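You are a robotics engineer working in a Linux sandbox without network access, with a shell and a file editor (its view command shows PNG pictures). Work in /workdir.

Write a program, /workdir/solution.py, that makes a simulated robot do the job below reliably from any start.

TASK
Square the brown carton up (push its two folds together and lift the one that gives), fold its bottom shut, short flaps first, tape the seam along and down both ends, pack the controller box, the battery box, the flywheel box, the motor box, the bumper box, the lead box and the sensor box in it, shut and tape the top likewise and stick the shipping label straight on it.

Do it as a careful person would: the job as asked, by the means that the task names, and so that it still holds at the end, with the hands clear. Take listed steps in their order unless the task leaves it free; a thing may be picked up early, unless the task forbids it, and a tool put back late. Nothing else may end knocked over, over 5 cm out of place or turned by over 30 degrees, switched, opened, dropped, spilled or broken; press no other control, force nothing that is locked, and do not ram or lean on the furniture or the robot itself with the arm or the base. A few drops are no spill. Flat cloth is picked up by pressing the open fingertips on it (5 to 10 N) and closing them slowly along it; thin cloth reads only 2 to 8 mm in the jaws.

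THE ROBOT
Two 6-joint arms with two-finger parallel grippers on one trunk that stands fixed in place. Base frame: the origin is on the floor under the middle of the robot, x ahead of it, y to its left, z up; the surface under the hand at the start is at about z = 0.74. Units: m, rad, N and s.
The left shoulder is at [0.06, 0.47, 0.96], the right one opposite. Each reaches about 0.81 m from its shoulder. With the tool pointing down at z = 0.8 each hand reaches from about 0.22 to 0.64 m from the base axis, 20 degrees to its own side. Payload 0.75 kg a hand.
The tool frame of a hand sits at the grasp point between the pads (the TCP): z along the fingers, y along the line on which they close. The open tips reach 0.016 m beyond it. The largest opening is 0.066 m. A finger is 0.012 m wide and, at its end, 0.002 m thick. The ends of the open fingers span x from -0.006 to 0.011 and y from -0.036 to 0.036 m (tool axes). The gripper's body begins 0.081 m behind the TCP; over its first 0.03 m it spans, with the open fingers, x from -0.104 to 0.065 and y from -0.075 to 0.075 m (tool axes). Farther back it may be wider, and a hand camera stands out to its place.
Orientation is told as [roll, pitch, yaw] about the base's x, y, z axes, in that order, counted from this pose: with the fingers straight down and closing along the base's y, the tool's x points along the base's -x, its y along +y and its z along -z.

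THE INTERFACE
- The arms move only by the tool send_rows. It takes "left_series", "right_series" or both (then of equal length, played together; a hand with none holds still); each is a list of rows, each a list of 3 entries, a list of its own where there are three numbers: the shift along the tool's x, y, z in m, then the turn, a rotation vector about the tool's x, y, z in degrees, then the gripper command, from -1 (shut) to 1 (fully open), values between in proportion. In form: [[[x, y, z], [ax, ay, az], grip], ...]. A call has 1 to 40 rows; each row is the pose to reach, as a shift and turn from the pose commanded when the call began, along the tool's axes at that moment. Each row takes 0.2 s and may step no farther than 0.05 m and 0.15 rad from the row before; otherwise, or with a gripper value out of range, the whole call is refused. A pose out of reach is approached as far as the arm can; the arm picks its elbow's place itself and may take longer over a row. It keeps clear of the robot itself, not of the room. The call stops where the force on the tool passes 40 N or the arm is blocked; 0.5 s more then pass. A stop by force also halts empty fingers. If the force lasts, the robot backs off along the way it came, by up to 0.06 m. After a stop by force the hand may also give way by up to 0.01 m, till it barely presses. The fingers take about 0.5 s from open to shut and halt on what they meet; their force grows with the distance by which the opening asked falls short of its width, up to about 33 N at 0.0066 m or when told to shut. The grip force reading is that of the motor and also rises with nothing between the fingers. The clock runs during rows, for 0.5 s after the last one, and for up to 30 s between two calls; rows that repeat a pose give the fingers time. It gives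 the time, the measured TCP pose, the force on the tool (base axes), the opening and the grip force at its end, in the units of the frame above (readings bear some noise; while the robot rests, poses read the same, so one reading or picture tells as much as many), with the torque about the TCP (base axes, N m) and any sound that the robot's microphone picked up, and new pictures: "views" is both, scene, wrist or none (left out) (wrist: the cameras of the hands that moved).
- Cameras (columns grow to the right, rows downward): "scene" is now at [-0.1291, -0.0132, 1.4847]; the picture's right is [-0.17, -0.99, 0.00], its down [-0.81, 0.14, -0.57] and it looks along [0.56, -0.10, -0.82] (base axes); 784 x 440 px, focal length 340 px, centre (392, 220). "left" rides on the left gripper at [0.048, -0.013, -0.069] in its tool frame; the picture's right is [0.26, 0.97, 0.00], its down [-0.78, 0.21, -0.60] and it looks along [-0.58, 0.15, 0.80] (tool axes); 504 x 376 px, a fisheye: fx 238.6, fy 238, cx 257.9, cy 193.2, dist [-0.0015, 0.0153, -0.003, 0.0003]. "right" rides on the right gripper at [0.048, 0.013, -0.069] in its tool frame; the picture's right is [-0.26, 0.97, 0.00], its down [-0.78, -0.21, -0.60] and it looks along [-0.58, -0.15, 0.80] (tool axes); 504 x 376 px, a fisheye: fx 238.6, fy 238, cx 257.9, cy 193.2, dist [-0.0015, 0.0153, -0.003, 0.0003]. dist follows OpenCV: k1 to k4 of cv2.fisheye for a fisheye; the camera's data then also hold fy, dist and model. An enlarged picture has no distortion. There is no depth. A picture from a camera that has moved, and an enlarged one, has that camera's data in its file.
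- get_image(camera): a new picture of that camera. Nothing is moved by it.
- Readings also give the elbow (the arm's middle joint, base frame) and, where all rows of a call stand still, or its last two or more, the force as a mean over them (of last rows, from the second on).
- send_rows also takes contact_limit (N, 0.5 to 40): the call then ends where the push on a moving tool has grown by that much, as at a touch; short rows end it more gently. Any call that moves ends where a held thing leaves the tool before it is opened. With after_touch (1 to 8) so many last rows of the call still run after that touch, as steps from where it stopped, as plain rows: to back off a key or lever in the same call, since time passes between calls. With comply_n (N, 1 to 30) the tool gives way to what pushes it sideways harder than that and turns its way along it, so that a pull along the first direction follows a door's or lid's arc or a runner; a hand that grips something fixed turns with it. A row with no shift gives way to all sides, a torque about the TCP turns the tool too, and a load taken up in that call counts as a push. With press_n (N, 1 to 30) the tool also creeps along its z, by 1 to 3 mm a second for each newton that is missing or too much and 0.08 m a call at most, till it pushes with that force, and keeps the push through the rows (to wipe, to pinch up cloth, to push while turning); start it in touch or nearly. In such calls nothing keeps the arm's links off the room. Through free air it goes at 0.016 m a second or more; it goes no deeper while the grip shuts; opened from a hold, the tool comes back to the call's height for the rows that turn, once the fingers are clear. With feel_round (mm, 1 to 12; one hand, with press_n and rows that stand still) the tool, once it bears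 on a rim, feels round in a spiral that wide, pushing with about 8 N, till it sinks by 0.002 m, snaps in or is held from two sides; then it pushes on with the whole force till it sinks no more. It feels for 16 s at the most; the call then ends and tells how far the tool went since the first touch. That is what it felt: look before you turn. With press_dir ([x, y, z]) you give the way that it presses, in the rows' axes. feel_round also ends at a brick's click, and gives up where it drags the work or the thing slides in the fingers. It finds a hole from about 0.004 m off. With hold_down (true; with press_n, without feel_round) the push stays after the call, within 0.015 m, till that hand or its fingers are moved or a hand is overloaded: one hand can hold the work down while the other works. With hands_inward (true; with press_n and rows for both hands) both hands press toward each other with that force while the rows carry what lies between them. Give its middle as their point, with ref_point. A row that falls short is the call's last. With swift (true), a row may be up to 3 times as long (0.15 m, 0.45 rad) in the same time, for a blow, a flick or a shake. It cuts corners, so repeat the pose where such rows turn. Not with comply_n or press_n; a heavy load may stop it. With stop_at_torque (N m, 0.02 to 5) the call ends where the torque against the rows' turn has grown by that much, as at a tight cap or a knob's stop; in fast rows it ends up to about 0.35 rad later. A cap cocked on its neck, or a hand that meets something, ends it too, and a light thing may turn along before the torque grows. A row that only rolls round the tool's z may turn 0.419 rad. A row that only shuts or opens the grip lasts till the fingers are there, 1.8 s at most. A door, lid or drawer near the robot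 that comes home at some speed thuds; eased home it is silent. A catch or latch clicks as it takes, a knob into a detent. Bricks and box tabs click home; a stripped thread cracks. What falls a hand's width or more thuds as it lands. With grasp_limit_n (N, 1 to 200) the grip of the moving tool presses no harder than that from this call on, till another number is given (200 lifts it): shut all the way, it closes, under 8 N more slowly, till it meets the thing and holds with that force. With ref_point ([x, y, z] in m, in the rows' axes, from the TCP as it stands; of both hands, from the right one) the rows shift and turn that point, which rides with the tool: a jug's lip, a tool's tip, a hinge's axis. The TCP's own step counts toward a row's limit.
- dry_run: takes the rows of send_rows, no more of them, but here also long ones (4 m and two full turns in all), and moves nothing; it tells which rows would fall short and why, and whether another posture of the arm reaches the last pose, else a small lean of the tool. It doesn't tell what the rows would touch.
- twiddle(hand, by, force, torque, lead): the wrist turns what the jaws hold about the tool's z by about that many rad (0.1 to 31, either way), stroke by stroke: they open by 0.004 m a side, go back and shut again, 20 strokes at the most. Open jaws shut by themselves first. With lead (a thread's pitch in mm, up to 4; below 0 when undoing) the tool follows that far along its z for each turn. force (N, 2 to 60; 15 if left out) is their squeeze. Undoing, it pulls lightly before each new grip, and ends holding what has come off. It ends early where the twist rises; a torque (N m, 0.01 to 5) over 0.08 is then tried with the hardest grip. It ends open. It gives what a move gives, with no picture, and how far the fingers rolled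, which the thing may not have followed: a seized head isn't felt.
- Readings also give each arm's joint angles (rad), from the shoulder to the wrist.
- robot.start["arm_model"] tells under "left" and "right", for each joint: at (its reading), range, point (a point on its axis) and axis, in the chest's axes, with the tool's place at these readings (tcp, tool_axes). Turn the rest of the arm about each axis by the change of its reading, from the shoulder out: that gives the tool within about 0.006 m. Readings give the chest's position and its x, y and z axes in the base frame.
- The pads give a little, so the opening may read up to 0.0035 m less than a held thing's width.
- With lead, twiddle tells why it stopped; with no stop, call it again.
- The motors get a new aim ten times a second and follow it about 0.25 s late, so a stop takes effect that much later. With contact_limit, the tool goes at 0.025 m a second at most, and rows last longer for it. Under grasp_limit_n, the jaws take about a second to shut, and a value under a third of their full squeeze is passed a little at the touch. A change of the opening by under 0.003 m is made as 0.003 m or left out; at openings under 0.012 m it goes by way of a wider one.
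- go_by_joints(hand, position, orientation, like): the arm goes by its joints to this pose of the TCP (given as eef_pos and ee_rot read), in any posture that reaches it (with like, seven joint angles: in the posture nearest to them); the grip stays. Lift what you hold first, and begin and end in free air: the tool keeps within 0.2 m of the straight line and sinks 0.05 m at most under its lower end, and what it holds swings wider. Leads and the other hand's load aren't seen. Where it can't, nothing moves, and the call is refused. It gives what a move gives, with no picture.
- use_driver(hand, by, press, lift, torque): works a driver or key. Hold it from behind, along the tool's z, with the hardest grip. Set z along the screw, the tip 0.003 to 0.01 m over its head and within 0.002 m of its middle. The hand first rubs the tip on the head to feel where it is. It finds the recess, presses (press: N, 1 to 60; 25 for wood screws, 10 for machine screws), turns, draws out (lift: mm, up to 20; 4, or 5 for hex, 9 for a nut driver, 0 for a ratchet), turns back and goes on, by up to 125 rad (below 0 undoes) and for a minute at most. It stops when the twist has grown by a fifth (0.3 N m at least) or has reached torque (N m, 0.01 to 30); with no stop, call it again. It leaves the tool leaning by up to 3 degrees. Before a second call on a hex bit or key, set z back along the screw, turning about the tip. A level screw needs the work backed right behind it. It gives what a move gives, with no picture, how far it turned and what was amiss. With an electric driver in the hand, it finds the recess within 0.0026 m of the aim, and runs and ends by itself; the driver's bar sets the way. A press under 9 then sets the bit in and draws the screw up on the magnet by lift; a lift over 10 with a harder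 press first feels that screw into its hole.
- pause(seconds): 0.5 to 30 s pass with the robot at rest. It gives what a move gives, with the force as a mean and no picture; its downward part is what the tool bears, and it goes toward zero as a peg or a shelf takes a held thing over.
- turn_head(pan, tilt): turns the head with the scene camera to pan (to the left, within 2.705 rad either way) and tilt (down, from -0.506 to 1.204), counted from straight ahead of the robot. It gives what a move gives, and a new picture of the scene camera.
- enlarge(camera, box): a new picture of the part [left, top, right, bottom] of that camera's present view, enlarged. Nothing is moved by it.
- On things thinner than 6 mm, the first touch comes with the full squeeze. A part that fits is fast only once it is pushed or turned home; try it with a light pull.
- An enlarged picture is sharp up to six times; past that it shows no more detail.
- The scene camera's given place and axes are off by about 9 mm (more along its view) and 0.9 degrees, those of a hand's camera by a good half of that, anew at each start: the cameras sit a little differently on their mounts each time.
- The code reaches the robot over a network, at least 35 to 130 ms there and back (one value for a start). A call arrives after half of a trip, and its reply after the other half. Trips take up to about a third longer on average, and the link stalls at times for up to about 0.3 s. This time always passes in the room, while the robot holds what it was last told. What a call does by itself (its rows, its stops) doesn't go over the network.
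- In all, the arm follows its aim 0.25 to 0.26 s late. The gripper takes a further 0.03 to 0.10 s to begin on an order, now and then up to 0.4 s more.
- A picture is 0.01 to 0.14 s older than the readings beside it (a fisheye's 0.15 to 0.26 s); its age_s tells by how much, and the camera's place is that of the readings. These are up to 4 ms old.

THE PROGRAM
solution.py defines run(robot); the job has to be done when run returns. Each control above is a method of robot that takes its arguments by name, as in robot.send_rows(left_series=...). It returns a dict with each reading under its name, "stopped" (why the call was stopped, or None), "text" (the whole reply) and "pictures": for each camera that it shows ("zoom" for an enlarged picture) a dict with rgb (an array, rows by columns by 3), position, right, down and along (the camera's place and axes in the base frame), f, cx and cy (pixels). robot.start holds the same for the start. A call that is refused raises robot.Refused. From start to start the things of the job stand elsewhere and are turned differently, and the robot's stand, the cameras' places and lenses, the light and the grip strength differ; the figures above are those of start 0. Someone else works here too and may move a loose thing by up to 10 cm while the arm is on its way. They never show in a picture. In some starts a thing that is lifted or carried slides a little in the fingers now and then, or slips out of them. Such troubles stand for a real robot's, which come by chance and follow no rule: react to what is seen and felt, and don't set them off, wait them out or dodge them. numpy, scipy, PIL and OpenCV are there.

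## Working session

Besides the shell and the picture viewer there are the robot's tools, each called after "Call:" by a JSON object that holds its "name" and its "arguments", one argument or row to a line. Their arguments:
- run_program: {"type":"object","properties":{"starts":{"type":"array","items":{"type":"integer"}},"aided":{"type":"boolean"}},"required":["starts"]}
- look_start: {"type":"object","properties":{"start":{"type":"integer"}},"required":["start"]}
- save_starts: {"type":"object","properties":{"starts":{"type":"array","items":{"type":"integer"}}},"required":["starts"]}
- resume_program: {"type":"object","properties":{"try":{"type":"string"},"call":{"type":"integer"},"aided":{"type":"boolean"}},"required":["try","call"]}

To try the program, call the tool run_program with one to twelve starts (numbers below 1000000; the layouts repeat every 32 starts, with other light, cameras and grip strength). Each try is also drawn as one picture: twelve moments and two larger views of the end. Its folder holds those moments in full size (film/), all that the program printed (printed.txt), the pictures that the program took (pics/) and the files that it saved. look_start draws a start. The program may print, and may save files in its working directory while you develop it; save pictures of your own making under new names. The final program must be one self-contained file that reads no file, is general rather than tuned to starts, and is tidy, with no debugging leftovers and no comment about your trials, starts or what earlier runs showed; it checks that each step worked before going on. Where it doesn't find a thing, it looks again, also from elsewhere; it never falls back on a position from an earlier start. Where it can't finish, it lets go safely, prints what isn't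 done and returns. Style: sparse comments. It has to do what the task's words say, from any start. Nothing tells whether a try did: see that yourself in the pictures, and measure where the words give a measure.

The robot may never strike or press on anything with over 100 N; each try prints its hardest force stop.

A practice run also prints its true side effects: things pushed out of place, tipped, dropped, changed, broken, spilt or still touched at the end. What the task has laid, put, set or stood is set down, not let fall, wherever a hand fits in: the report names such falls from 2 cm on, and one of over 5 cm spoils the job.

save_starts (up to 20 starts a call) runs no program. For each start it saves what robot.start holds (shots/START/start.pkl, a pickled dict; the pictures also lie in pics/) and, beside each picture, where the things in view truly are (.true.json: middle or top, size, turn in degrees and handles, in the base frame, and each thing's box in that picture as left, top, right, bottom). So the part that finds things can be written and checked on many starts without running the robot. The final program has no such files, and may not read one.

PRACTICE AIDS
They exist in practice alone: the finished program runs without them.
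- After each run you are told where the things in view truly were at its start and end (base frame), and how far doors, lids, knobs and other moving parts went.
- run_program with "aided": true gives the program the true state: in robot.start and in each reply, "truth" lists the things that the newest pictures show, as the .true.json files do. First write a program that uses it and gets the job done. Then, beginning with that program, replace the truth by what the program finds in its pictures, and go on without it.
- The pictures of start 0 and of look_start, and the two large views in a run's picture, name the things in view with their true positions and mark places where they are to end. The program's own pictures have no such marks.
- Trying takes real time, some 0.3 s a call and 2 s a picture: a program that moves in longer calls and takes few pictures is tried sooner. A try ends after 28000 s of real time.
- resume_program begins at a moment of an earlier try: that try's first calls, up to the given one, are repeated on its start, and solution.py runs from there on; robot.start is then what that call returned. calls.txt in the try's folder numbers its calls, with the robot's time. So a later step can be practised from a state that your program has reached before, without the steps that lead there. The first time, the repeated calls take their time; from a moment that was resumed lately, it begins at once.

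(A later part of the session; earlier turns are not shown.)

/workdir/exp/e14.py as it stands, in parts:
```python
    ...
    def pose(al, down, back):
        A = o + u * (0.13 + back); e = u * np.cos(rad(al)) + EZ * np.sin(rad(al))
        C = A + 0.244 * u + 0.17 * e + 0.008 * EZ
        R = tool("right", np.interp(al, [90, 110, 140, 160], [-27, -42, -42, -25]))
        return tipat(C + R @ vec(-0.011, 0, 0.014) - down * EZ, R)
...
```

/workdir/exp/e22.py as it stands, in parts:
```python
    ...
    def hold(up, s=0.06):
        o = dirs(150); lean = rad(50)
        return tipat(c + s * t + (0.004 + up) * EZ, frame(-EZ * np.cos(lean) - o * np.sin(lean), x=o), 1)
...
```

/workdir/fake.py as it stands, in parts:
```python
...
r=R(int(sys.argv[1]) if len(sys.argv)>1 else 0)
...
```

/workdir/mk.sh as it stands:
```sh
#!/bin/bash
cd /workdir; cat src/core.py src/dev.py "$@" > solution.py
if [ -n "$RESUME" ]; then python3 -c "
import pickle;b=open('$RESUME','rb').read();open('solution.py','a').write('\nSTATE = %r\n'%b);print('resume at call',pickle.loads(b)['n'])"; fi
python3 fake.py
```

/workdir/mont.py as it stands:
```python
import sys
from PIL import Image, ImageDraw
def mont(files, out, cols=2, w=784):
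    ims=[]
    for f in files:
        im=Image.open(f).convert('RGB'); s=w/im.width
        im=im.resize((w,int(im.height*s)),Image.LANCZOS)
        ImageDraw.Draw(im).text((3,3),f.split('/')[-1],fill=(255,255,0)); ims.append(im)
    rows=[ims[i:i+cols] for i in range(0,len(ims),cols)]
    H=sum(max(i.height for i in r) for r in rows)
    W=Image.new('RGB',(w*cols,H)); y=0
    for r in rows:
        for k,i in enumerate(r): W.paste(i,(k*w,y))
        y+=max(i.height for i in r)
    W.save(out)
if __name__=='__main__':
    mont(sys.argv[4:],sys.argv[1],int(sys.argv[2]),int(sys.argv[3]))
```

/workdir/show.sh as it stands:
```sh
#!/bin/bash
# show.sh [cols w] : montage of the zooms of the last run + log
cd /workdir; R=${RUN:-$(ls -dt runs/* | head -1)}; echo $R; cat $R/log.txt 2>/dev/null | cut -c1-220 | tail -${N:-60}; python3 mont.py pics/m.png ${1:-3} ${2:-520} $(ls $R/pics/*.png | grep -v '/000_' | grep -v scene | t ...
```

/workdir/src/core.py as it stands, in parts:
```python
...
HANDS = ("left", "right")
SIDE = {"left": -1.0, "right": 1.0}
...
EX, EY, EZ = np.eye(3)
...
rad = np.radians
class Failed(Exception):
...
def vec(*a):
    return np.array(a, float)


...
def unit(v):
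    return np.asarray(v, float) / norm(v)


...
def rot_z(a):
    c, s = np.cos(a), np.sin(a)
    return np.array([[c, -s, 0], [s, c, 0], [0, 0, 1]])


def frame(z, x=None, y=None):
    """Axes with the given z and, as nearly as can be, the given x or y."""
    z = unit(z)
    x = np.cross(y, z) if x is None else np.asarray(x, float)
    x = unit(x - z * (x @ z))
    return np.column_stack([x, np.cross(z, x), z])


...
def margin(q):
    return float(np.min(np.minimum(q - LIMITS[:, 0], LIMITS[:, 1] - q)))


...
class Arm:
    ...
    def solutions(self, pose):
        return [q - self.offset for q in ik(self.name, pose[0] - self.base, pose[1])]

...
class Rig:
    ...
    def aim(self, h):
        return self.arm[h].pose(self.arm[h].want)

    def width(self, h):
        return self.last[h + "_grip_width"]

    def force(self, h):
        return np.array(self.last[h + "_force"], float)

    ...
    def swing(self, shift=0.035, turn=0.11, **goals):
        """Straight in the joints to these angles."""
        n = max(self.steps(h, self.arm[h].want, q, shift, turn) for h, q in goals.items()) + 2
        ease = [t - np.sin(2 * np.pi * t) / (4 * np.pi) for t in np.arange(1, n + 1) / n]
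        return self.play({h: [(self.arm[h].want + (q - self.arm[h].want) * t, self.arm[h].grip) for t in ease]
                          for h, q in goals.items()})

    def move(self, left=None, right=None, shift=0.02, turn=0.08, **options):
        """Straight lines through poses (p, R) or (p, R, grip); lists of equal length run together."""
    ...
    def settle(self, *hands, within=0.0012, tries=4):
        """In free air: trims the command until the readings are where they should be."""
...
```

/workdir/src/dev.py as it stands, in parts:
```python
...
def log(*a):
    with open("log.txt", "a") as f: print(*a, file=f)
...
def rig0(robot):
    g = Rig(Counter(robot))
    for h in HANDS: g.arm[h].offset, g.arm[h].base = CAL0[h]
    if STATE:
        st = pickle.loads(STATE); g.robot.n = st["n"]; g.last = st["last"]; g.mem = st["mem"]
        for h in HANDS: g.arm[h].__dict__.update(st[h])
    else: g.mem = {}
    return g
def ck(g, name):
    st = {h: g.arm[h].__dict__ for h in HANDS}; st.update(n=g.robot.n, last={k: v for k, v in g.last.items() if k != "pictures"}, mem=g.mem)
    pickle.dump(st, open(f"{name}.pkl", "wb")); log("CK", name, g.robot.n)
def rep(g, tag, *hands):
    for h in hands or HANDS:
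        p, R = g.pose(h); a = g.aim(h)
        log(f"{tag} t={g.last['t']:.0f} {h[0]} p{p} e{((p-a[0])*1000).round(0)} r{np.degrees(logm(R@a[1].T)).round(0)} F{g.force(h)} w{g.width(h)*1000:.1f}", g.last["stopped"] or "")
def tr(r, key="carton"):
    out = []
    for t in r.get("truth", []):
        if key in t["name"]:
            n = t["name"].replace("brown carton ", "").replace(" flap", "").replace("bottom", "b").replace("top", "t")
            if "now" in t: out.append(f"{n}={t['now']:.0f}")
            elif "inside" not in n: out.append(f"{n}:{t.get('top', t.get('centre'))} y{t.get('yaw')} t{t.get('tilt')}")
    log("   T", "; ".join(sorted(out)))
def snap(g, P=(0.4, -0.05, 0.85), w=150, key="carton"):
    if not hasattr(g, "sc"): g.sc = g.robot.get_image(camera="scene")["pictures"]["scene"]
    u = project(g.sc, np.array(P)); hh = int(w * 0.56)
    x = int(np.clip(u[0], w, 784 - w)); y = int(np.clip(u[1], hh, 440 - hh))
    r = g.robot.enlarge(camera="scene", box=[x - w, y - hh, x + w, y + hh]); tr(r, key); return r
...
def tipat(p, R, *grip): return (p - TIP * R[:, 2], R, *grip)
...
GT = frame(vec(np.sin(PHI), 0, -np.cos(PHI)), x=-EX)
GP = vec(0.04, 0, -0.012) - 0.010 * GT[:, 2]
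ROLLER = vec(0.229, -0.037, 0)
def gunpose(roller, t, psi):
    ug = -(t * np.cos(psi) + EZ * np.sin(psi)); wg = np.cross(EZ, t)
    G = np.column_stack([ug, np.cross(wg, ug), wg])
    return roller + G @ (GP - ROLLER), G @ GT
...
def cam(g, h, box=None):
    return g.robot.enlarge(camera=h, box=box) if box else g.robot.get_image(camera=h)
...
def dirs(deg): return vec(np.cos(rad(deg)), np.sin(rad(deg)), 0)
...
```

```bash
cd /workdir; M=12 ./show.sh 4 480
```

```text
runs/031_start0
plan right 0.68 (array([ 0.62 ,  0.209,  0.898,  0.005,  1.267, -0.817]), array([0.642, 0.54 , 1.532, 0.275, 1.475, 0.346]))
pinch t=399 r p[ 0.476 -0.108  0.993] e[ 1. -0.  3.] r[ 0. -0. -0.] F[-1.5 -0.4  4.2] w2.5 
half t=404 r p[ 0.443 -0.173  0.993] e[1. 1. 0.] r[-0. -0.  0.] F[4.5 2.7 0.9] w2.5 
end t=408 r p[ 0.393 -0.218  0.993] e[1. 2. 0.] r[ 0. -0.  0.] F[3.2 2.5 2.4] w2.5 
CK yawed 146
plan left 0.44 (array([ 1.069,  0.018,  0.99 , -0.755,  0.135, -1.235]), array([1.331, 0.777, 1.837, 1.257, 0.892, 1.222]))
plan right 0.54 (array([ 0.135,  0.22 ,  1.47 ,  0.685,  1.155, -1.881]), array([ 0.491,  0.293,  1.7  ,  0.892,  1.661, -1.662]))
   T back b=-0; back wall=92; brown carton:[0.353, -0.049, 0.876] y-160.0 t90; front b=-1; left b=87; left wall=88; right b=87; right wall=88
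60 t=428 l p[ 0.312 -0.103  0.981] e[0. 1. 9.] r[-0. -0. -0.] F[-3.4  8.3  4.4] w65.9 
60 t=428 r p[ 0.394 -0.18   0.984] e[ 3. -6.  9.] r[-0. -2. -1.] F[ 3.3 -5.6  5.3] w42.4 
   T back b=49; back wall=91; brown carton:[0.351, -0.049, 0.876] y-160.0 t90; front b=52; left b=88; left wall=89; right b=88; right wall=89
100 t=430 l p[ 0.317 -0.117  0.947] e[ 1. -2. 15.] r[-1. -0. -0.] F[ 0.6 -0.9  6.4] w66.0 
100 t=430 r p[ 0.388 -0.162  0.949] e[ 1.  2. 15.] r[ 1. -2. -0.] F[ 0.5 -2.1  8.9] w42.6 
   T back b=90; back wall=91; brown carton:[0.35, -0.046, 0.876] y-160.0 t90; front b=90; left b=90; left wall=89; right b=90; right wall=89
   T back b=90; back wall=91; brown carton:[0.35, -0.045, 0.876] y-160.0 t90; front b=79; left b=90; left wall=89; right b=90; right wall=89
hold t=435 l p[ 0.312 -0.146  0.946] e[ 3.  0. 13.] r[-0. -1. -0.] F[ 0.5 -3.  10.6] w66.0 
hold t=435 r p[ 0.388 -0.161  0.948] e[ 1.  2. 14.] r[ 1. -1. -0.] F[ 1.5 -1.7 10.2] w42.4 
   T back b=90; back wall=91; brown carton:[0.35, -0.045, 0.876] y-160.0 t90; front b=90; left b=90; left wall=89; right b=90; right wall=89
off t=437 l p[ 0.311 -0.147  0.947] e[ 3. -0. 14.] r[-0. -1. -0.] F[-0.1 -0.8 10.3] w66.0 
off t=437 r p[ 0.386 -0.168  1.056] e[-2. -1.  7.] r[ 0. -1. -0.] F[ 0.2  1.4 -1.2] w42.4 
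   T back b=90; back wall=91; brown carton:[0.35, -0.047, 0.876] y-160.0 t90; front b=90; left b=90; right b=90; right t=0; right wall=89
   T red tape gun:[0.462, -0.432, 0.769] y-13.0 t0
gun t=459 l p[ 0.31  -0.147  0.946] e[ 1. -1. 13.] r[-0. -1. -1.] F[0.4 0.5 9.9] w66.0 
gun t=459 r p[ 0.395 -0.434  1.021] e[ -5.   1. -14.] r[1. 3. 1.] F[ 1.9  0.  -5.6] w21.6 
   T back b=90; back wall=91; brown carton:[0.35, -0.047, 0.876] y-160.0 t90; front b=90; left b=90; right b=90; right wall=89
CK gun 181
plan right 0.43 (array([ 0.451, -0.89 ,  1.189,  0.978,  0.551,  0.954]), array([0.915, 0.432, 2.671, 1.154, 1.258, 1.348]))
ready t=468 l p[ 0.31  -0.147  0.946] e[ 1. -1. 13.] r[-0. -1. -0.] F[-0.1 -0.1  9.5] w66.0 
ready t=468 r p[ 0.461 -0.096  1.144] e[-1.  0. -1.] r[-0.  0.  0.] F[-4.3 -2.1 -5.4] w21.6 
   T red tape gun:[0.508, -0.088, 1.096] y21.0 t90
   T red tape gun:[0.508, -0.087, 1.096] y21.0 t90
CK ready 187
```

View /workdir/pics/m.png

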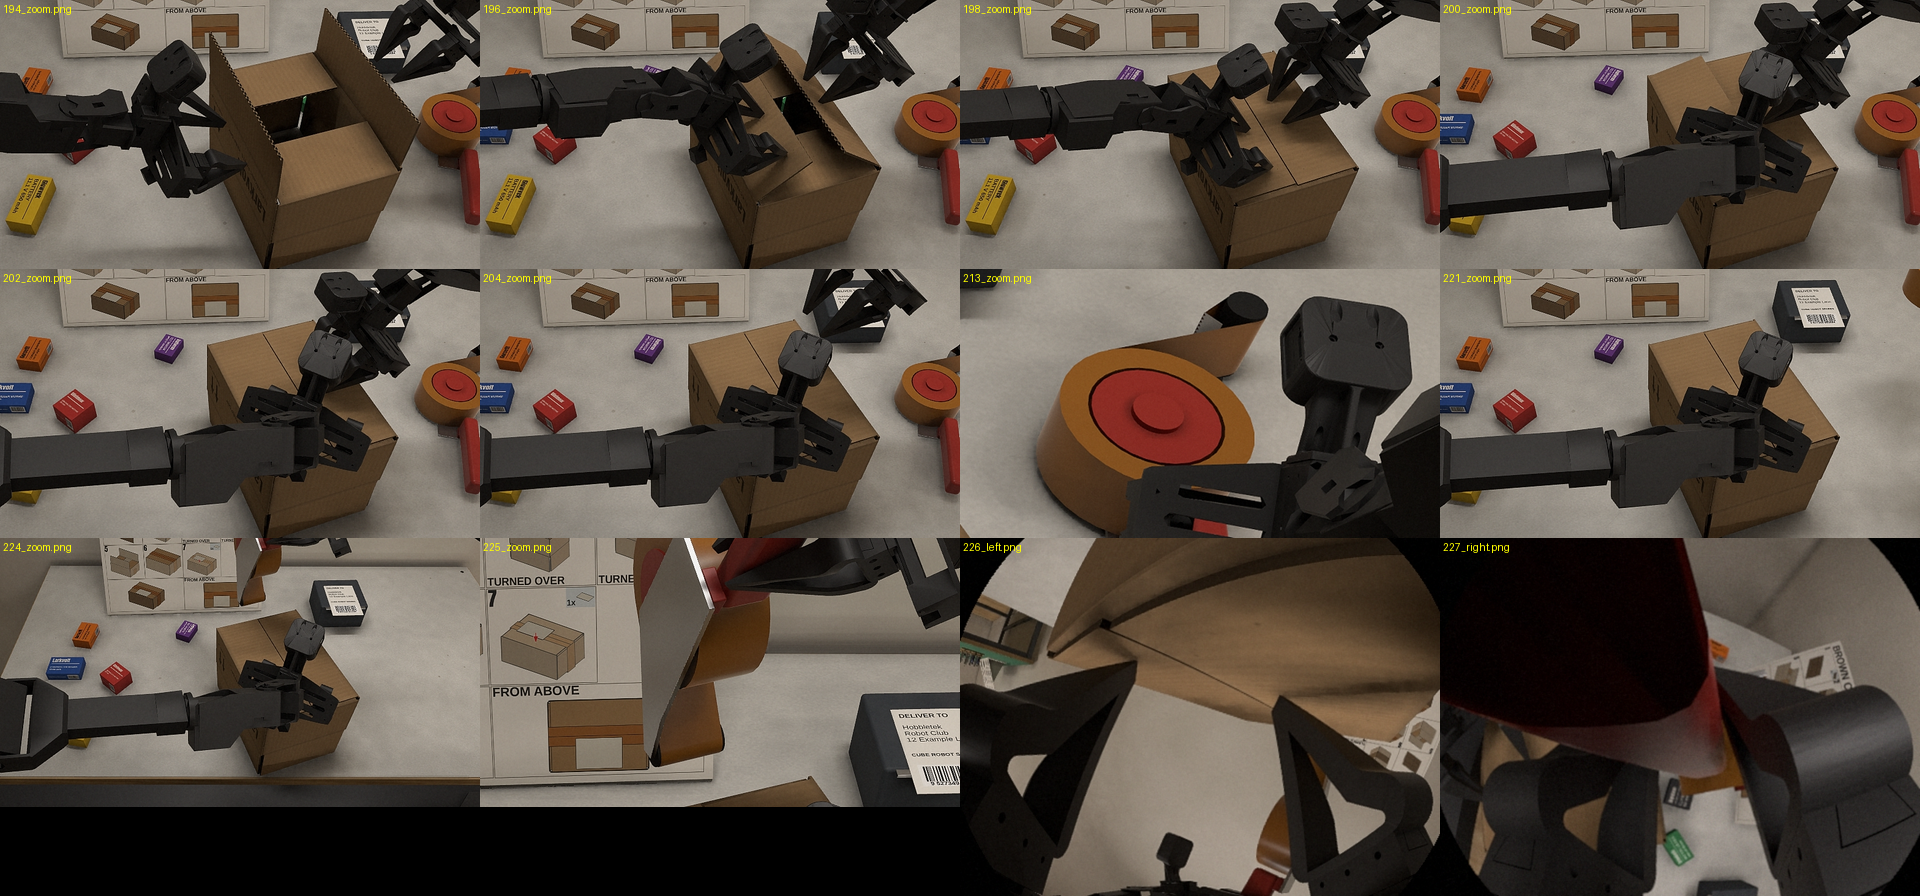

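```bash
cd /workdir
cat >> src/dev.py <<'E'
def tapes(g):
    for t in g.last.get("truth", []):
        if "tape" in t["name"]: log("   ", {k: v for k, v in t.items() if k != "box"})
E
cat > exp/e23.py <<'E'
def run(robot):
    g = rig0(robot); robot = g.robot
    t = dirs(200); c = vec(0.378, -0.129, 0.931)
    def at(s, z, psi): return gunpose(c + s * t + (z + 0.004) * EZ, t, rad(psi))
    def look(tag): rep(g, tag); snap(g, c - 0.06 * t, 75, "carton"); tapes(g)
    g.move(right=at(-0.15, -0.03, 70), shift=0.01); g.settle("right"); look("near")
    g.move(right=at(-0.128, -0.03, 70), shift=0.003); g.hold(3, right=-1); look("press")
    g.move(right=[at(-0.128, -0.005, 66), at(-0.125, 0.002, 64), at(-0.118, 0.005, 62)], shift=0.003); look("corner")
    g.move(right=at(-0.09, 0.003, 60), shift=0.004); look("top")
    cam(g, "left")
    ck(g, "ontop")
    p, R = g.aim("left"); g.move(left=[(p + 0.03 * EZ, R), (p + 0.05 * EZ + 0.13 * dirs(120), R)]); look("leftoff")
    g.move(right=at(0.0, 0.003, 55), shift=0.005); look("mid")
    g.move(right=at(0.11, 0.003, 48), shift=0.005); look("end"); cam(g, "left"); ck(g, "end")
E
RESUME=runs/031_start0/ready.pkl ./mk.sh exp/e23.py
```

```text
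resume at call 187
fake ok 9 calls 494 s
```

Call:
{"name": "resume_program", "arguments": {
  "try": "031_start0",
  "call": 187,
  "aided": true
}}

```text
start 0: the program ran to its end; ended at 494 s after 19 calls; force stops 0; side effects: sp gun is still touched; picture: runs/032_start0/film.png
truly, at the start (base frame, m): controller box middle [0.504, 0.351, 0.752], turned -90.0 degrees; brown carton inside top [0.357, -0.026, 0.828], turned -94.0 degrees; battery box middle [0.346, 0.275, 0.756], turned 169.0 degrees; flywheel box middle [0.573, -0.086, 0.75], turned 89.0 degrees; motor box middle [0.469, 0.225, 0.759], turned -131.0 degrees; bumper box middle [0.613, 0.326, 0.754], turned -10.0 degrees; lead box middle [0.589, -0.2, 0.753], turned 131.0 degrees; sensor box middle [0.63, 0.07, 0.751], turned 156.0 degrees; shipping label middle [0.682, -0.331, 0.815], turned -88.0 degrees; brown carton front bottom flap middle [0.308, -0.022, 0.742], turned to 0.0 degrees (shut 90.0, open 0.0); brown carton back bottom flap middle [0.295, -0.191, 0.752], turned to 0.0 degrees (shut 90.0, open 0.0); brown carton left bottom flap middle [0.315, 0.013, 0.749], turned to 0.0 degrees (shut 90.0, open 0.0); brown carton back wall middle [0.388, -0.199, 0.752], turned to 178.0 degrees (shut 90.0, open 0.0); brown carton left wall middle [0.404, 0.006, 0.749], turned to 2.0 degrees (shut 90.0, open 0.0); brown carton left top flap middle [0.494, -0.001, 0.749], turned to 0.0 degrees (shut 90.0, open 0.0); brown carton front top flap middle [0.495, -0.037, 0.742], turned to 0.0 degrees (shut 90.0, open 0.0)
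truly, at the end (base frame, m): brown carton middle [0.351, -0.048, 0.876], turned -160.0 degrees; controller box middle [0.504, 0.351, 0.752], turned -90.0 degrees; brown carton inside top [0.38, -0.129, 0.921], turned -160.0 degrees; battery box middle [0.346, 0.275, 0.756], turned 169.0 degrees; motor box middle [0.469, 0.225, 0.759], turned -131.0 degrees; bumper box middle [0.613, 0.326, 0.754], turned -10.0 degrees; lead box middle [0.589, -0.2, 0.753], turned 131.0 degrees; sensor box middle [0.63, 0.07, 0.751], turned 156.0 degrees; shipping label middle [0.682, -0.331, 0.815], turned -88.0 degrees; red tape gun middle [0.234, -0.184, 1.076], turned 20.0 degrees; brown carton front bottom flap middle [0.365, -0.088, 0.927], turned to 90.1 degrees (shut 90.0, open 0.0); brown carton right bottom flap middle [0.305, -0.157, 0.923], turned to 90.0 degrees (shut 90.0, open 0.0); brown carton right wall middle [0.264, -0.171, 0.876], turned to 89.0 degrees (shut 90.0, open 0.0); brown carton back bottom flap middle [0.392, -0.171, 0.927], turned to 90.2 degrees (shut 90.0, open 0.0); brown carton front top flap middle [0.351, -0.049, 0.783], turned to 1.5 degrees (shut 90.0, open 0.0); brown carton left bottom flap middle [0.452, -0.103, 0.923], turned to 90.0 degrees (shut 90.0, open 0.0)
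truly, parts that move: brown carton front bottom flap turns from 90 (shut) to 0 (open) degrees: 0 at the start, -1.2 to 90.3 on the way, 90.1 at the end; brown carton back bottom flap turns from 90 (shut) to 0 (open) degrees: 0 at the start, -1.3 to 90.3 on the way, 90.2 at the end; brown carton left bottom flap turns from 90 (shut) to 0 (open) degrees: 0 at the start, 0 to 90 on the way, 90 at the end; brown carton back wall turns from 90 (shut) to 0 (open) degrees: 178 at the start, 91 to 178 on the way, 91 at the end; brown carton left wall turns from 90 (shut) to 0 (open) degrees: 2 at the start, 2 to 89 on the way, 89 at the end; brown carton left top flap turns from 90 (shut) to 0 (open) degrees: 0 at the start, 0 to 0 on the way, 0 at the end; brown carton front top flap turns from 90 (shut) to 0 (open) degrees: 0 at the start, 0 to 2.1 on the way, 1.5 at the end; brown carton right bottom flap turns from 90 (shut) to 0 (open) degrees: 86.7 at the start, 86.6 to 90 on the way, 90 at the end
```

```bash
cd /workdir; M=9 ./show.sh 3 600
```

```text
runs/032_start0
near t=470 l p[ 0.31  -0.147  0.946] e[ 1. -1. 13.] r[-0. -1. -0.] F[ 0.4 -0.5  9.4] w66.0 
near t=470 r p[ 0.488 -0.084  1.101] e[0. 1. 0.] r[-0. -0.  0.] F[-1.2  0.1 -4. ] w21.6 
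   T back b=90; back wall=91; brown carton:[0.35, -0.047, 0.876] y-160.0 t90; front b=90; right b=90; right wall=89
    {'name': 'red tape gun', 'centre': [0.526, -0.079, 1.045], 'size': [0.307, 0.125, 0.058], 'yaw': 21.0, 'tilt': 90, 'foot_top_z': [0.88, 1.211], 'handles': [[0.482, -0.095, 1.128]]}
press t=474 l p[ 0.31  -0.147  0.946] e[ 1. -1. 13.] r[-0. -1. -0.] F[-0.2 -0.1  9.6] w66.0 
press t=474 r p[ 0.471 -0.093  1.097] e[ 4. -0. -4.] r[ 0. -0.  0.] F[ 8.   3.  -3.5] w21.6 
   T back b=90; back wall=91; brown carton:[0.351, -0.047, 0.876] y-160.0 t90; front b=90; right b=90; right wall=89
    {'name': 'red tape gun', 'centre': [0.509, -0.087, 1.041], 'size': [0.307, 0.125, 0.058], 'yaw': 21.0, 'tilt': 90, 'foot_top_z': [0.876, 1.207], 'handles': [[0.464, -0.104, 1.123]]}
corner t=478 l p[ 0.31  -0.147  0.946] e[ 1. -1. 13.] r[-0. -1. -0.] F[ 0.3 -0.7  8.8] w66.0 
corner t=478 r p[ 0.434 -0.105  1.13 ] e[2. 0. 1.] r[ 0. -1.  0.] F[ 6.3  2.5 -1.1] w21.6 
   T back b=90; back wall=91; brown carton:[0.351, -0.047, 0.876] y-160.0 t90; front b=90; right b=90; right wall=89
    {'name': 'red tape gun', 'centre': [0.48, -0.096, 1.081], 'size': [0.307, 0.125, 0.058], 'yaw': 21.0, 'tilt': 90, 'foot_top_z': [0.916, 1.246], 'handles': [[0.424, -0.117, 1.155]]}
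   #197 send_rows: heard: rip
top t=480 l p[ 0.31  -0.147  0.946] e[ 1. -1. 13.] r[-0. -1. -0.] F[-0.6 -0.7  9.4] w66.0 
top t=480 r p[ 0.399 -0.117  1.132] e[-1.  0.  7.] r[ 1. -1.  1.] F[4.4 2.2 1.5] w21.7 
   T back b=90; back wall=91; brown carton:[0.351, -0.048, 0.876] y-160.0 t90; front b=90; right b=90; right wall=89
    {'name': 'red tape gun', 'centre': [0.448, -0.106, 1.087], 'size': [0.307, 0.125, 0.058], 'yaw': 22.0, 'tilt': 91, 'foot_top_z': [0.924, 1.25], 'handles': [[0.387, -0.13, 1.156]]}
CK ontop 199
leftoff t=483 l p[ 0.245 -0.033  0.982] e[ 1.  1. -2.] r[1. 0. 0.] F[ 1.  -4.  -0.7] w66.0 
leftoff t=483 r p[ 0.398 -0.117  1.132] e[-2. -0.  7.] r[ 1. -1.  1.] F[3.3 1.2 1.7] w21.7 
   T back b=90; brown carton:[0.351, -0.048, 0.876] y-160.0 t90; front b=90; left b=90; right b=90; right wall=89
    {'name': 'red tape gun', 'centre': [0.447, -0.106, 1.087], 'size': [0.307, 0.125, 0.058], 'yaw': 21.0, 'tilt': 91, 'foot_top_z': [0.924, 1.25], 'handles': [[0.386, -0.13, 1.156]]}
   #202 send_rows: heard: rip, rip, rip
mid t=488 l p[ 0.244 -0.032  0.982] e[ 0.  2. -2.] r[1. 0. 0.] F[ 2.  -4.2 -1.3] w66.0 
mid t=488 r p[ 0.3   -0.153  1.125] e[-0.  1.  6.] r[ 1. -1.  1.] F[3.9 1.2 1.3] w21.7 
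   T back b=90; brown carton:[0.351, -0.048, 0.876] y-160.0 t90; front b=90; front t=2; right b=90; right wall=89
    {'name': 'red tape gun', 'centre': [0.352, -0.141, 1.083], 'size': [0.307, 0.125, 0.058], 'yaw': 21.0, 'tilt': 91, 'foot_top_z': [0.923, 1.243], 'handles': [[0.286, -0.166, 1.146]]}
   #204 send_rows: heard: rip, rip, rip
end t=494 l p[ 0.243 -0.032  0.983] e[-1.  2. -0.] r[1. 0. 0.] F[ 0.1 -2.  -0.2] w66.0 
end t=494 r p[ 0.177 -0.198  1.111] e[ 0. -0.  3.] r[ 0. -2.  1.] F[2.  0.6 2.1] w21.7 
   T back b=90; brown carton:[0.351, -0.048, 0.876] y-160.0 t90; front b=90; front t=2; right b=90; right wall=89
    {'name': 'red tape gun', 'centre': [0.234, -0.184, 1.076], 'size': [0.307, 0.125, 0.058], 'yaw': 20.0, 'tilt': 90, 'foot_top_z': [0.924, 1.228], 'handles': [[0.16, -0.212, 1.129]]}
CK end 206
```

View /workdir/pics/m.png

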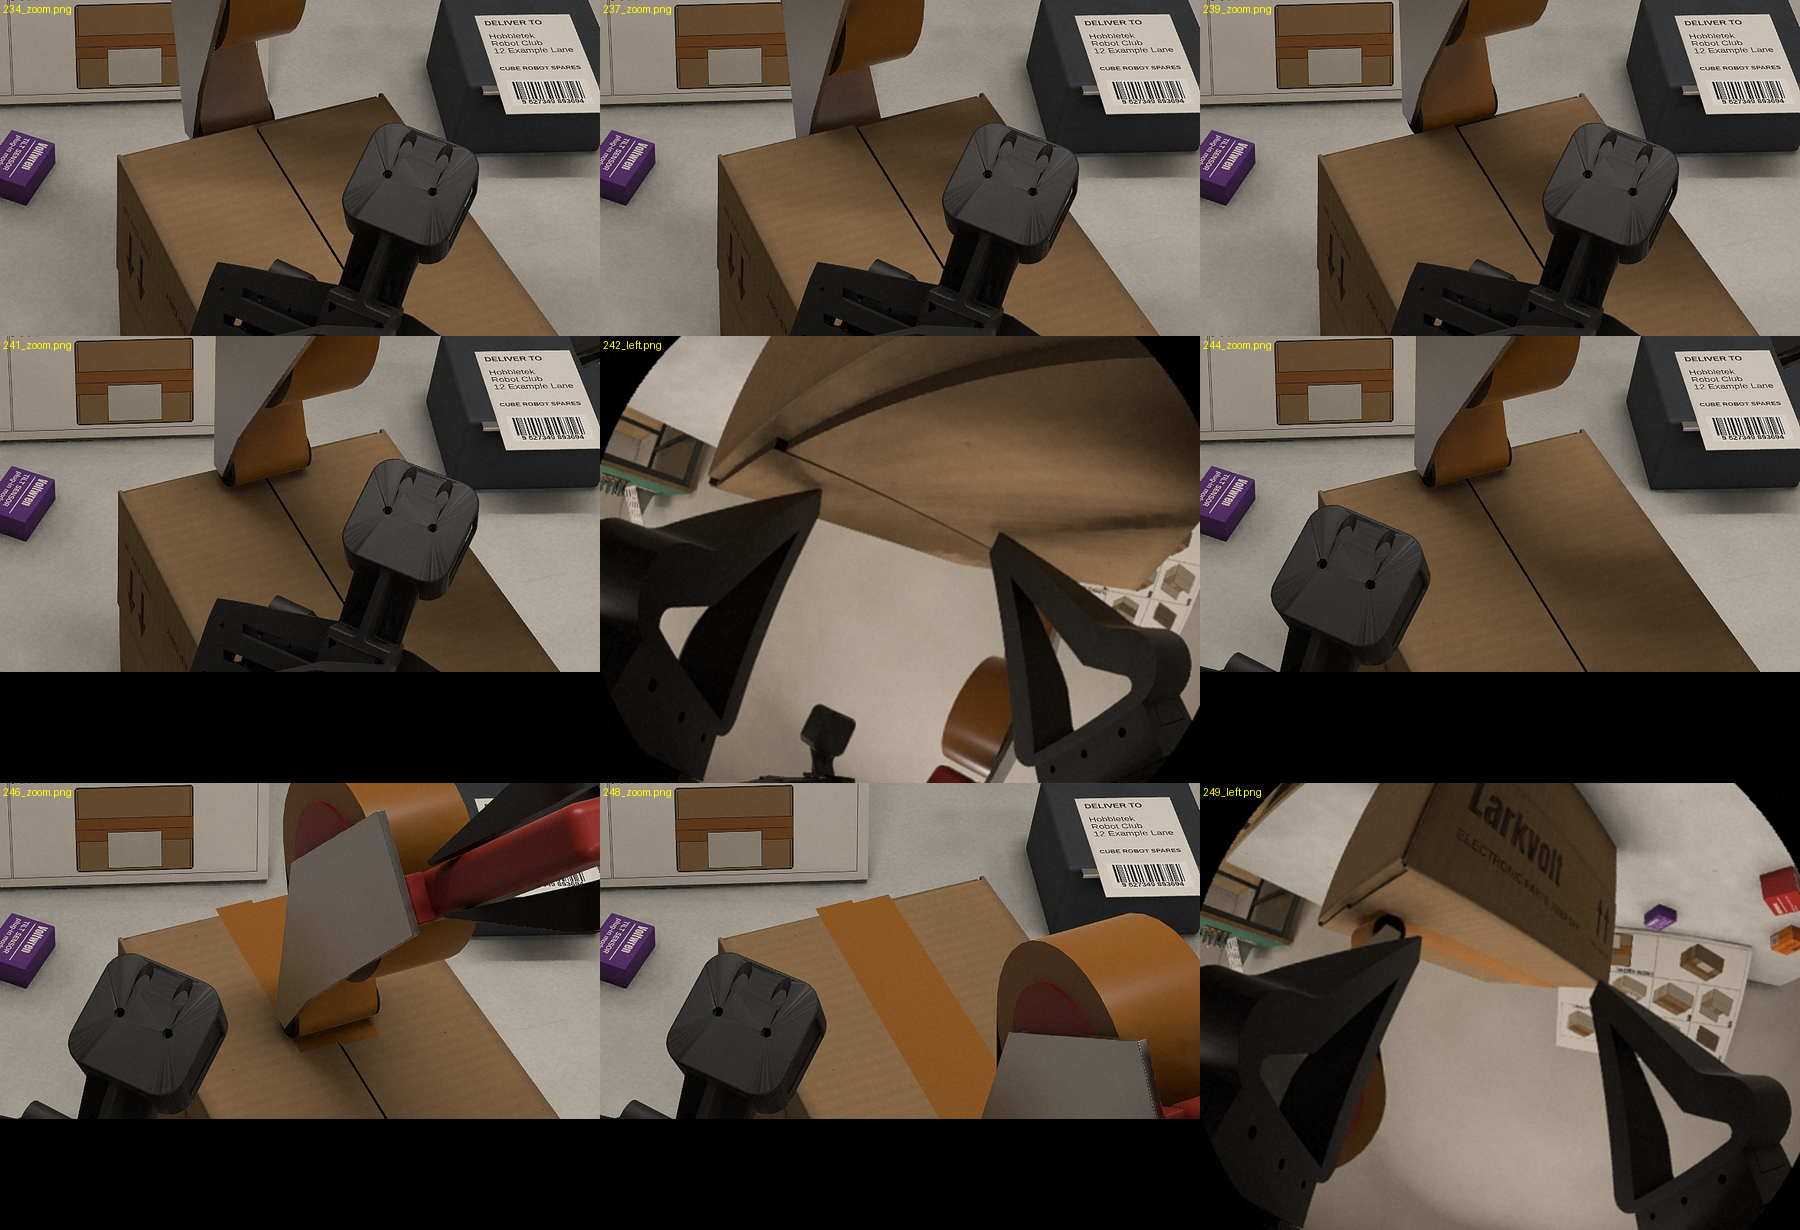

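```bash
cd /workdir
cat > exp/e24.py <<'E'
def run(robot):
    g = rig0(robot); robot = g.robot
    t = dirs(200); c = vec(0.378, -0.129, 0.931)
    def at(s, z, psi): return gunpose(c + s * t + (z + 0.004) * EZ, t, rad(psi))
    def look(tag): rep(g, tag, "right"); snap(g, c + 0.1 * t - 0.03 * EZ, 75, "brown carton wall")
    def hold(up, s=-0.03):
        o = dirs(125); lean = rad(50)
        return tipat(c + s * t + 0.03 * o + up * EZ, frame(-EZ * np.cos(lean) - o * np.sin(lean), x=o), 1)
    g.move(left=[hold(0.03), hold(-0.012)], shift=0.01); rep(g, "hold", "left")
    g.move(right=[at(0.122, 0.003, 44), at(0.128, -0.001, 42), at(0.130, -0.010, 40)], shift=0.003); look("corner")
    g.move(right=at(0.130, -0.03, 40), shift=0.003); look("30")
    g.move(right=at(0.130, -0.05, 40), shift=0.003); look("50"); ck(g, "down")
    for a in (50, 60, 70):
        g.move(right=at(0.130, -0.05, a), turn=0.03); look(f"psi{a}")
    g.move(right=at(0.16, -0.045, 60), shift=0.005); look("off")
    g.move(right=[at(0.18, 0.05, 60)], shift=0.01); p, R = g.aim("right"); g.move(right=(p + vec(0.1, -0.1, 0), R)); look("away"); tr(g.last); ck(g, "taped")
E
RESUME=runs/032_start0/end.pkl ./mk.sh exp/e24.py
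```

```text
resume at call 206
fake ok 10 calls 521 s
```

Call:
{"name": "resume_program", "arguments": {
  "try": "032_start0",
  "call": 206,
  "aided": true
}}

```text
start 0: the program ran to its end; ended at 521 s after 19 calls; force stops 0; side effects: sp carton front bottom is still touched; sp gun is still touched; picture: runs/033_start0/film.png
truly, at the start (base frame, m): controller box middle [0.504, 0.351, 0.752], turned -90.0 degrees; brown carton inside top [0.357, -0.026, 0.828], turned -94.0 degrees; battery box middle [0.346, 0.275, 0.756], turned 169.0 degrees; flywheel box middle [0.573, -0.086, 0.75], turned 89.0 degrees; motor box middle [0.469, 0.225, 0.759], turned -131.0 degrees; bumper box middle [0.613, 0.326, 0.754], turned -10.0 degrees; lead box middle [0.589, -0.2, 0.753], turned 131.0 degrees; sensor box middle [0.63, 0.07, 0.751], turned 156.0 degrees; shipping label middle [0.682, -0.331, 0.815], turned -88.0 degrees; brown carton front bottom flap middle [0.308, -0.022, 0.742], turned to 0.0 degrees (shut 90.0, open 0.0); brown carton back bottom flap middle [0.295, -0.191, 0.752], turned to 0.0 degrees (shut 90.0, open 0.0); brown carton left bottom flap middle [0.315, 0.013, 0.749], turned to 0.0 degrees (shut 90.0, open 0.0); brown carton back wall middle [0.388, -0.199, 0.752], turned to 178.0 degrees (shut 90.0, open 0.0); brown carton left wall middle [0.404, 0.006, 0.749], turned to 2.0 degrees (shut 90.0, open 0.0); brown carton left top flap middle [0.494, -0.001, 0.749], turned to 0.0 degrees (shut 90.0, open 0.0); brown carton front top flap middle [0.495, -0.037, 0.742], turned to 0.0 degrees (shut 90.0, open 0.0)
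truly, at the end (base frame, m): brown carton middle [0.352, -0.051, 0.876], turned -160.0 degrees; controller box middle [0.504, 0.351, 0.752], turned -90.0 degrees; brown carton inside top [0.381, -0.133, 0.921], turned -160.0 degrees; battery box middle [0.346, 0.275, 0.756], turned 169.0 degrees; motor box middle [0.469, 0.225, 0.759], turned -131.0 degrees; bumper box middle [0.613, 0.326, 0.754], turned -10.0 degrees; sensor box middle [0.63, 0.07, 0.751], turned 156.0 degrees; shipping label middle [0.682, -0.331, 0.815], turned -88.0 degrees; brown carton front bottom flap middle [0.366, -0.092, 0.927], turned to 90.3 degrees (shut 90.0, open 0.0); red tape gun middle [0.29, -0.306, 1.12], turned 18.0 degrees; brown carton back bottom flap middle [0.393, -0.175, 0.927], turned to 90.3 degrees (shut 90.0, open 0.0); brown carton right bottom flap middle [0.306, -0.16, 0.923], turned to 90.3 degrees (shut 90.0, open 0.0); brown carton back wall middle [0.408, -0.215, 0.876], turned to 91.0 degrees (shut 90.0, open 0.0); brown carton right wall middle [0.265, -0.174, 0.876], turned to 89.0 degrees (shut 90.0, open 0.0); brown carton front top flap middle [0.352, -0.05, 0.783], turned to -0.8 degrees (shut 90.0, open 0.0); brown carton right top flap middle [0.265, -0.174, 0.787], turned to 0.1 degrees (shut 90.0, open 0.0)
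truly, parts that move: brown carton front bottom flap turns from 90 (shut) to 0 (open) degrees: 0 at the start, 0 to 90.3 on the way, 90.3 at the end; brown carton back bottom flap turns from 90 (shut) to 0 (open) degrees: 0 at the start, 0 to 90.3 on the way, 90.3 at the end; brown carton left bottom flap turns from 90 (shut) to 0 (open) degrees: 0 at the start, 0 to 90.4 on the way, 90.4 at the end; brown carton back wall turns from 90 (shut) to 0 (open) degrees: 178 at the start, 91 to 178 on the way, 91 at the end; brown carton left wall turns from 90 (shut) to 0 (open) degrees: 2 at the start, 2 to 89 on the way, 89 at the end; brown carton left top flap turns from 90 (shut) to 0 (open) degrees: 0 at the start, 0 to 0 on the way, 0 at the end; brown carton front top flap turns from 90 (shut) to 0 (open) degrees: 0 at the start, -0.8 to 1.6 on the way, -0.8 at the end; brown carton right bottom flap turns from 90 (shut) to 0 (open) degrees: 90 at the start, 89.9 to 90.5 on the way, 90.3 at the end
```

```bash
cd /workdir; M=8 ./show.sh 3 600
```

```text
runs/033_start0
hold t=499 l p[ 0.385 -0.084  0.946] e[ 3. -0. 16.] r[-1. -1. -0.] F[-0.2 -0.8  8.9] w66.0 
   #208 send_rows: heard: rip
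corner t=503 r p[ 0.136 -0.213  1.085] e[-0. -0.  7.] r[ 1. -4.  1.] F[0.2 0.5 6.3] w21.8 
   T 
   #211 send_rows: heard: rip
30 t=505 r p[ 0.134 -0.213  1.069] e[-2. -0. 11.] r[ 2. -4.  1.] F[-2.3 -2.5  5.8] w23.3 
   T 
50 t=507 r p[ 0.134 -0.213  1.051] e[-2.  0. 13.] r[ 2. -5.  2.] F[-0.8 -1.2  6.5] w24.4 
   T 
CK down 214
   #215 send_rows: heard: rip
psi50 t=509 r p[ 0.162 -0.203  1.075] e[-1.  0. 17.] r[ 2. -6.  2.] F[-3.3 -1.2  5.4] w24.7 
   T 
   #217 send_rows: heard: rip
psi60 t=511 r p[ 0.191 -0.191  1.095] e[-2.  1. 22.] r[ 3. -7.  2.] F[-5.  -0.9  9.5] w25.4 
   T 
psi70 t=513 r p[ 0.222 -0.179  1.11 ] e[-3.  2. 29.] r[ 4. -8.  3.] F[-4.9 -1.3 14.1] w26.1 
   T 
   #221 send_rows: heard: rip
off t=516 r p[ 0.166 -0.202  1.09 ] e[ 1. -0. 12.] r[ 2. -6.  2.] F[2.1 0.3 7.7] w26.9 
   T 
   #223 send_rows: heard: snap
away t=521 r p[ 0.246 -0.313  1.173] e[-0. -3.  1.] r[0. 0. 0.] F[-1.3  0.6 -7. ] w21.8 
   T 
   T back b=90; brown carton:[0.352, -0.051, 0.876] y-160.0 t90; front b=90; left b=90; left wall=89; right b=90
CK taped 225
```

View /workdir/pics/m.png

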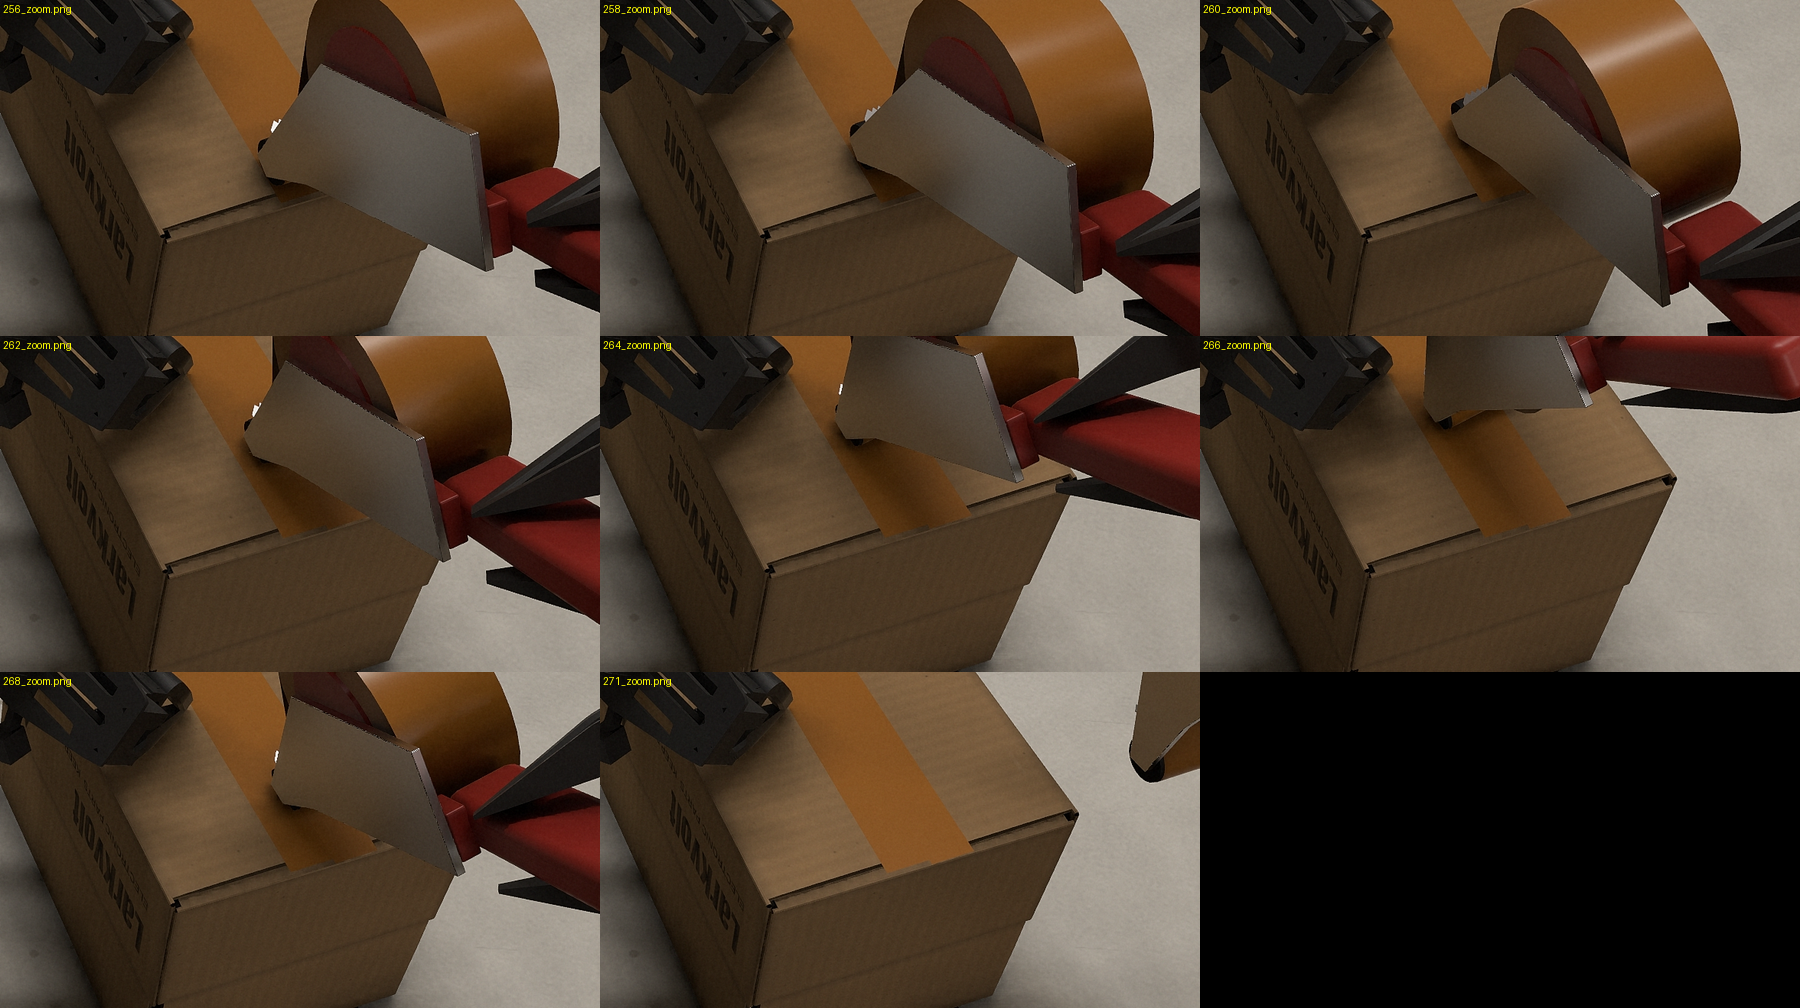

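```bash
cd /workdir
cat >> src/dev.py <<'E'
EYE = {h: (vec(0.048, 0.013 * SIDE[h], -0.069), frame(vec(-0.58, -0.15 * SIDE[h], 0.80), x=vec(-0.26 * SIDE[h], 0.97, 0))) for h in HANDS}
def lookat(g, h, target, eye):
    best = (-9,)
    for a in range(0, 360, 20):
        z = unit(target - eye); C = frame(z, x=EZ + 0.01 * EX) @ rot_z(rad(a)); R = C @ EYE[h][1].T; p = eye - R @ EYE[h][0]
        for q in g.arm[h].solutions((p, R)):
            low = min((p + R @ vec(*k))[2] for k in ((-0.115, 0, -0.1), (0, 0.075, -0.09), (0, -0.075, -0.09), (0, 0, 0.016)))
            s = min(margin(q), 0.3) + min(abs(q[4]), 0.4) - 0.05 * np.abs(q - g.arm[h].want).sum() + 3 * min(low - 0.82, 0)
            if margin(q) > 0.03 and s > best[0]: best = (s, q)
    if len(best) < 2: raise Failed("no look")
    g.swing(**{h: best[1]}); g.hold(2, **{h: g.arm[h].grip})
def roller(g):
    p, R = g.pose("right"); G = R @ GT.T
    return p + G @ (ROLLER - GP)
E
cat > exp/e25.py <<'E'
def run(robot):
    g = rig0(robot); robot = g.robot
    t = dirs(200); c = vec(0.378, -0.129, 0.931)
    def at(s, z, psi): return gunpose(c + s * t + (z + 0.004) * EZ, t, rad(psi))
    def go(*L, shift=0.003):
        for k in L:
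            g.move(right=at(*k), shift=shift, turn=0.03); r = roller(g) - c
            log(k, f"s{r @ t:.3f} z{r[2] - 0.004:.3f} F{g.force('right') @ t:.1f} {g.force('right')[2]:.1f} w{g.width('right') * 1000:.1f}")
    def hold(up, s=-0.03):
        o = dirs(125); lean = rad(50)
        return tipat(c + s * t + 0.03 * o + up * EZ, frame(-EZ * np.cos(lean) - o * np.sin(lean), x=o), 1)
    go((-0.15, -0.045, 72), shift=0.01); g.settle("right")
    go((-0.135, -0.045, 72), (-0.118, -0.045, 72), (-0.118, -0.03, 70), (-0.118, -0.015, 68), (-0.118, 0.0, 66), (-0.112, 0.005, 64), (-0.09, 0.003, 60))
    snap(g, c - 0.06 * t, 75)
    p, R = g.aim("left"); g.move(left=[(p + 0.03 * EZ, R), (p + 0.05 * EZ + 0.13 * dirs(120), R)])
    go((0.0, 0.003, 55), (0.10, 0.003, 46), shift=0.005)
    g.move(left=[hold(0.03), hold(-0.012)], shift=0.01); ck(g, "end")
    go((0.12, 0.005, 44), (0.135, 0.005, 42), (0.142, -0.005, 40), (0.134, -0.018, 40), (0.124, -0.028, 40), (0.124, -0.04, 40), (0.124, -0.055, 40))
    snap(g, c + 0.1 * t - 0.03 * EZ, 75); ck(g, "down")
    go((0.124, -0.055, 50), (0.124, -0.055, 60), (0.124, -0.055, 70)); snap(g, c + 0.1 * t - 0.03 * EZ, 75)
    go((0.15, -0.055, 65), (0.17, -0.05, 60), (0.18, 0.05, 60), shift=0.01); p, R = g.aim("right"); g.move(right=(p + vec(0.1, -0.1, 0), R))
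    snap(g, c + 0.1 * t - 0.03 * EZ, 75); ck(g, "taped")
    p, R = g.aim("left"); g.move(left=[(p + 0.03 * EZ, R), (p + 0.05 * EZ + 0.13 * dirs(100), R)])
    lookat(g, "left", c - 0.124 * t - 0.04 * EZ, vec(0.58, 0.06, 0.95)); cam(g, "left")
E
RESUME=runs/031_start0/ready.pkl ./mk.sh exp/e25.py
```

```text
resume at call 187
FAKE: out of reach left 29
FAKE: out of reach left 29
FAKE: out of reach left 29
FAKE: out of reach left 29
FAKE: out of reach left 29
FAKE: out of reach left 29
FAKE: out of reach left 29
FAKE: out of reach left 29
FAKE: out of reach left 29
FAKE: out of reach left 29
FAKE: out of reach left 29
FAKE: out of reach left 29
FAKE: out of reach left 29
FAKE: out of reach left 29
FAKE: out of reach left 29
FAKE: out of reach left 29
FAKE: out of reach left 29
FAKE: out of reach left 29
FAKE: out of reach left 29
FAKE: out of reach left 29
fake ok 30 calls 542 s
```

```bash
cd /workdir; sed -i 's/if margin(q) > 0.03 and s > best\[0\]/if margin(q) > 0.03 and q[4] > 0.2 and s > best[0]/' src/dev.py; RESUME=runs/031_start0/ready.pkl ./mk.sh exp/e25.py | tail -3
```

```text
resume at call 187
fake ok 30 calls 541 s
```

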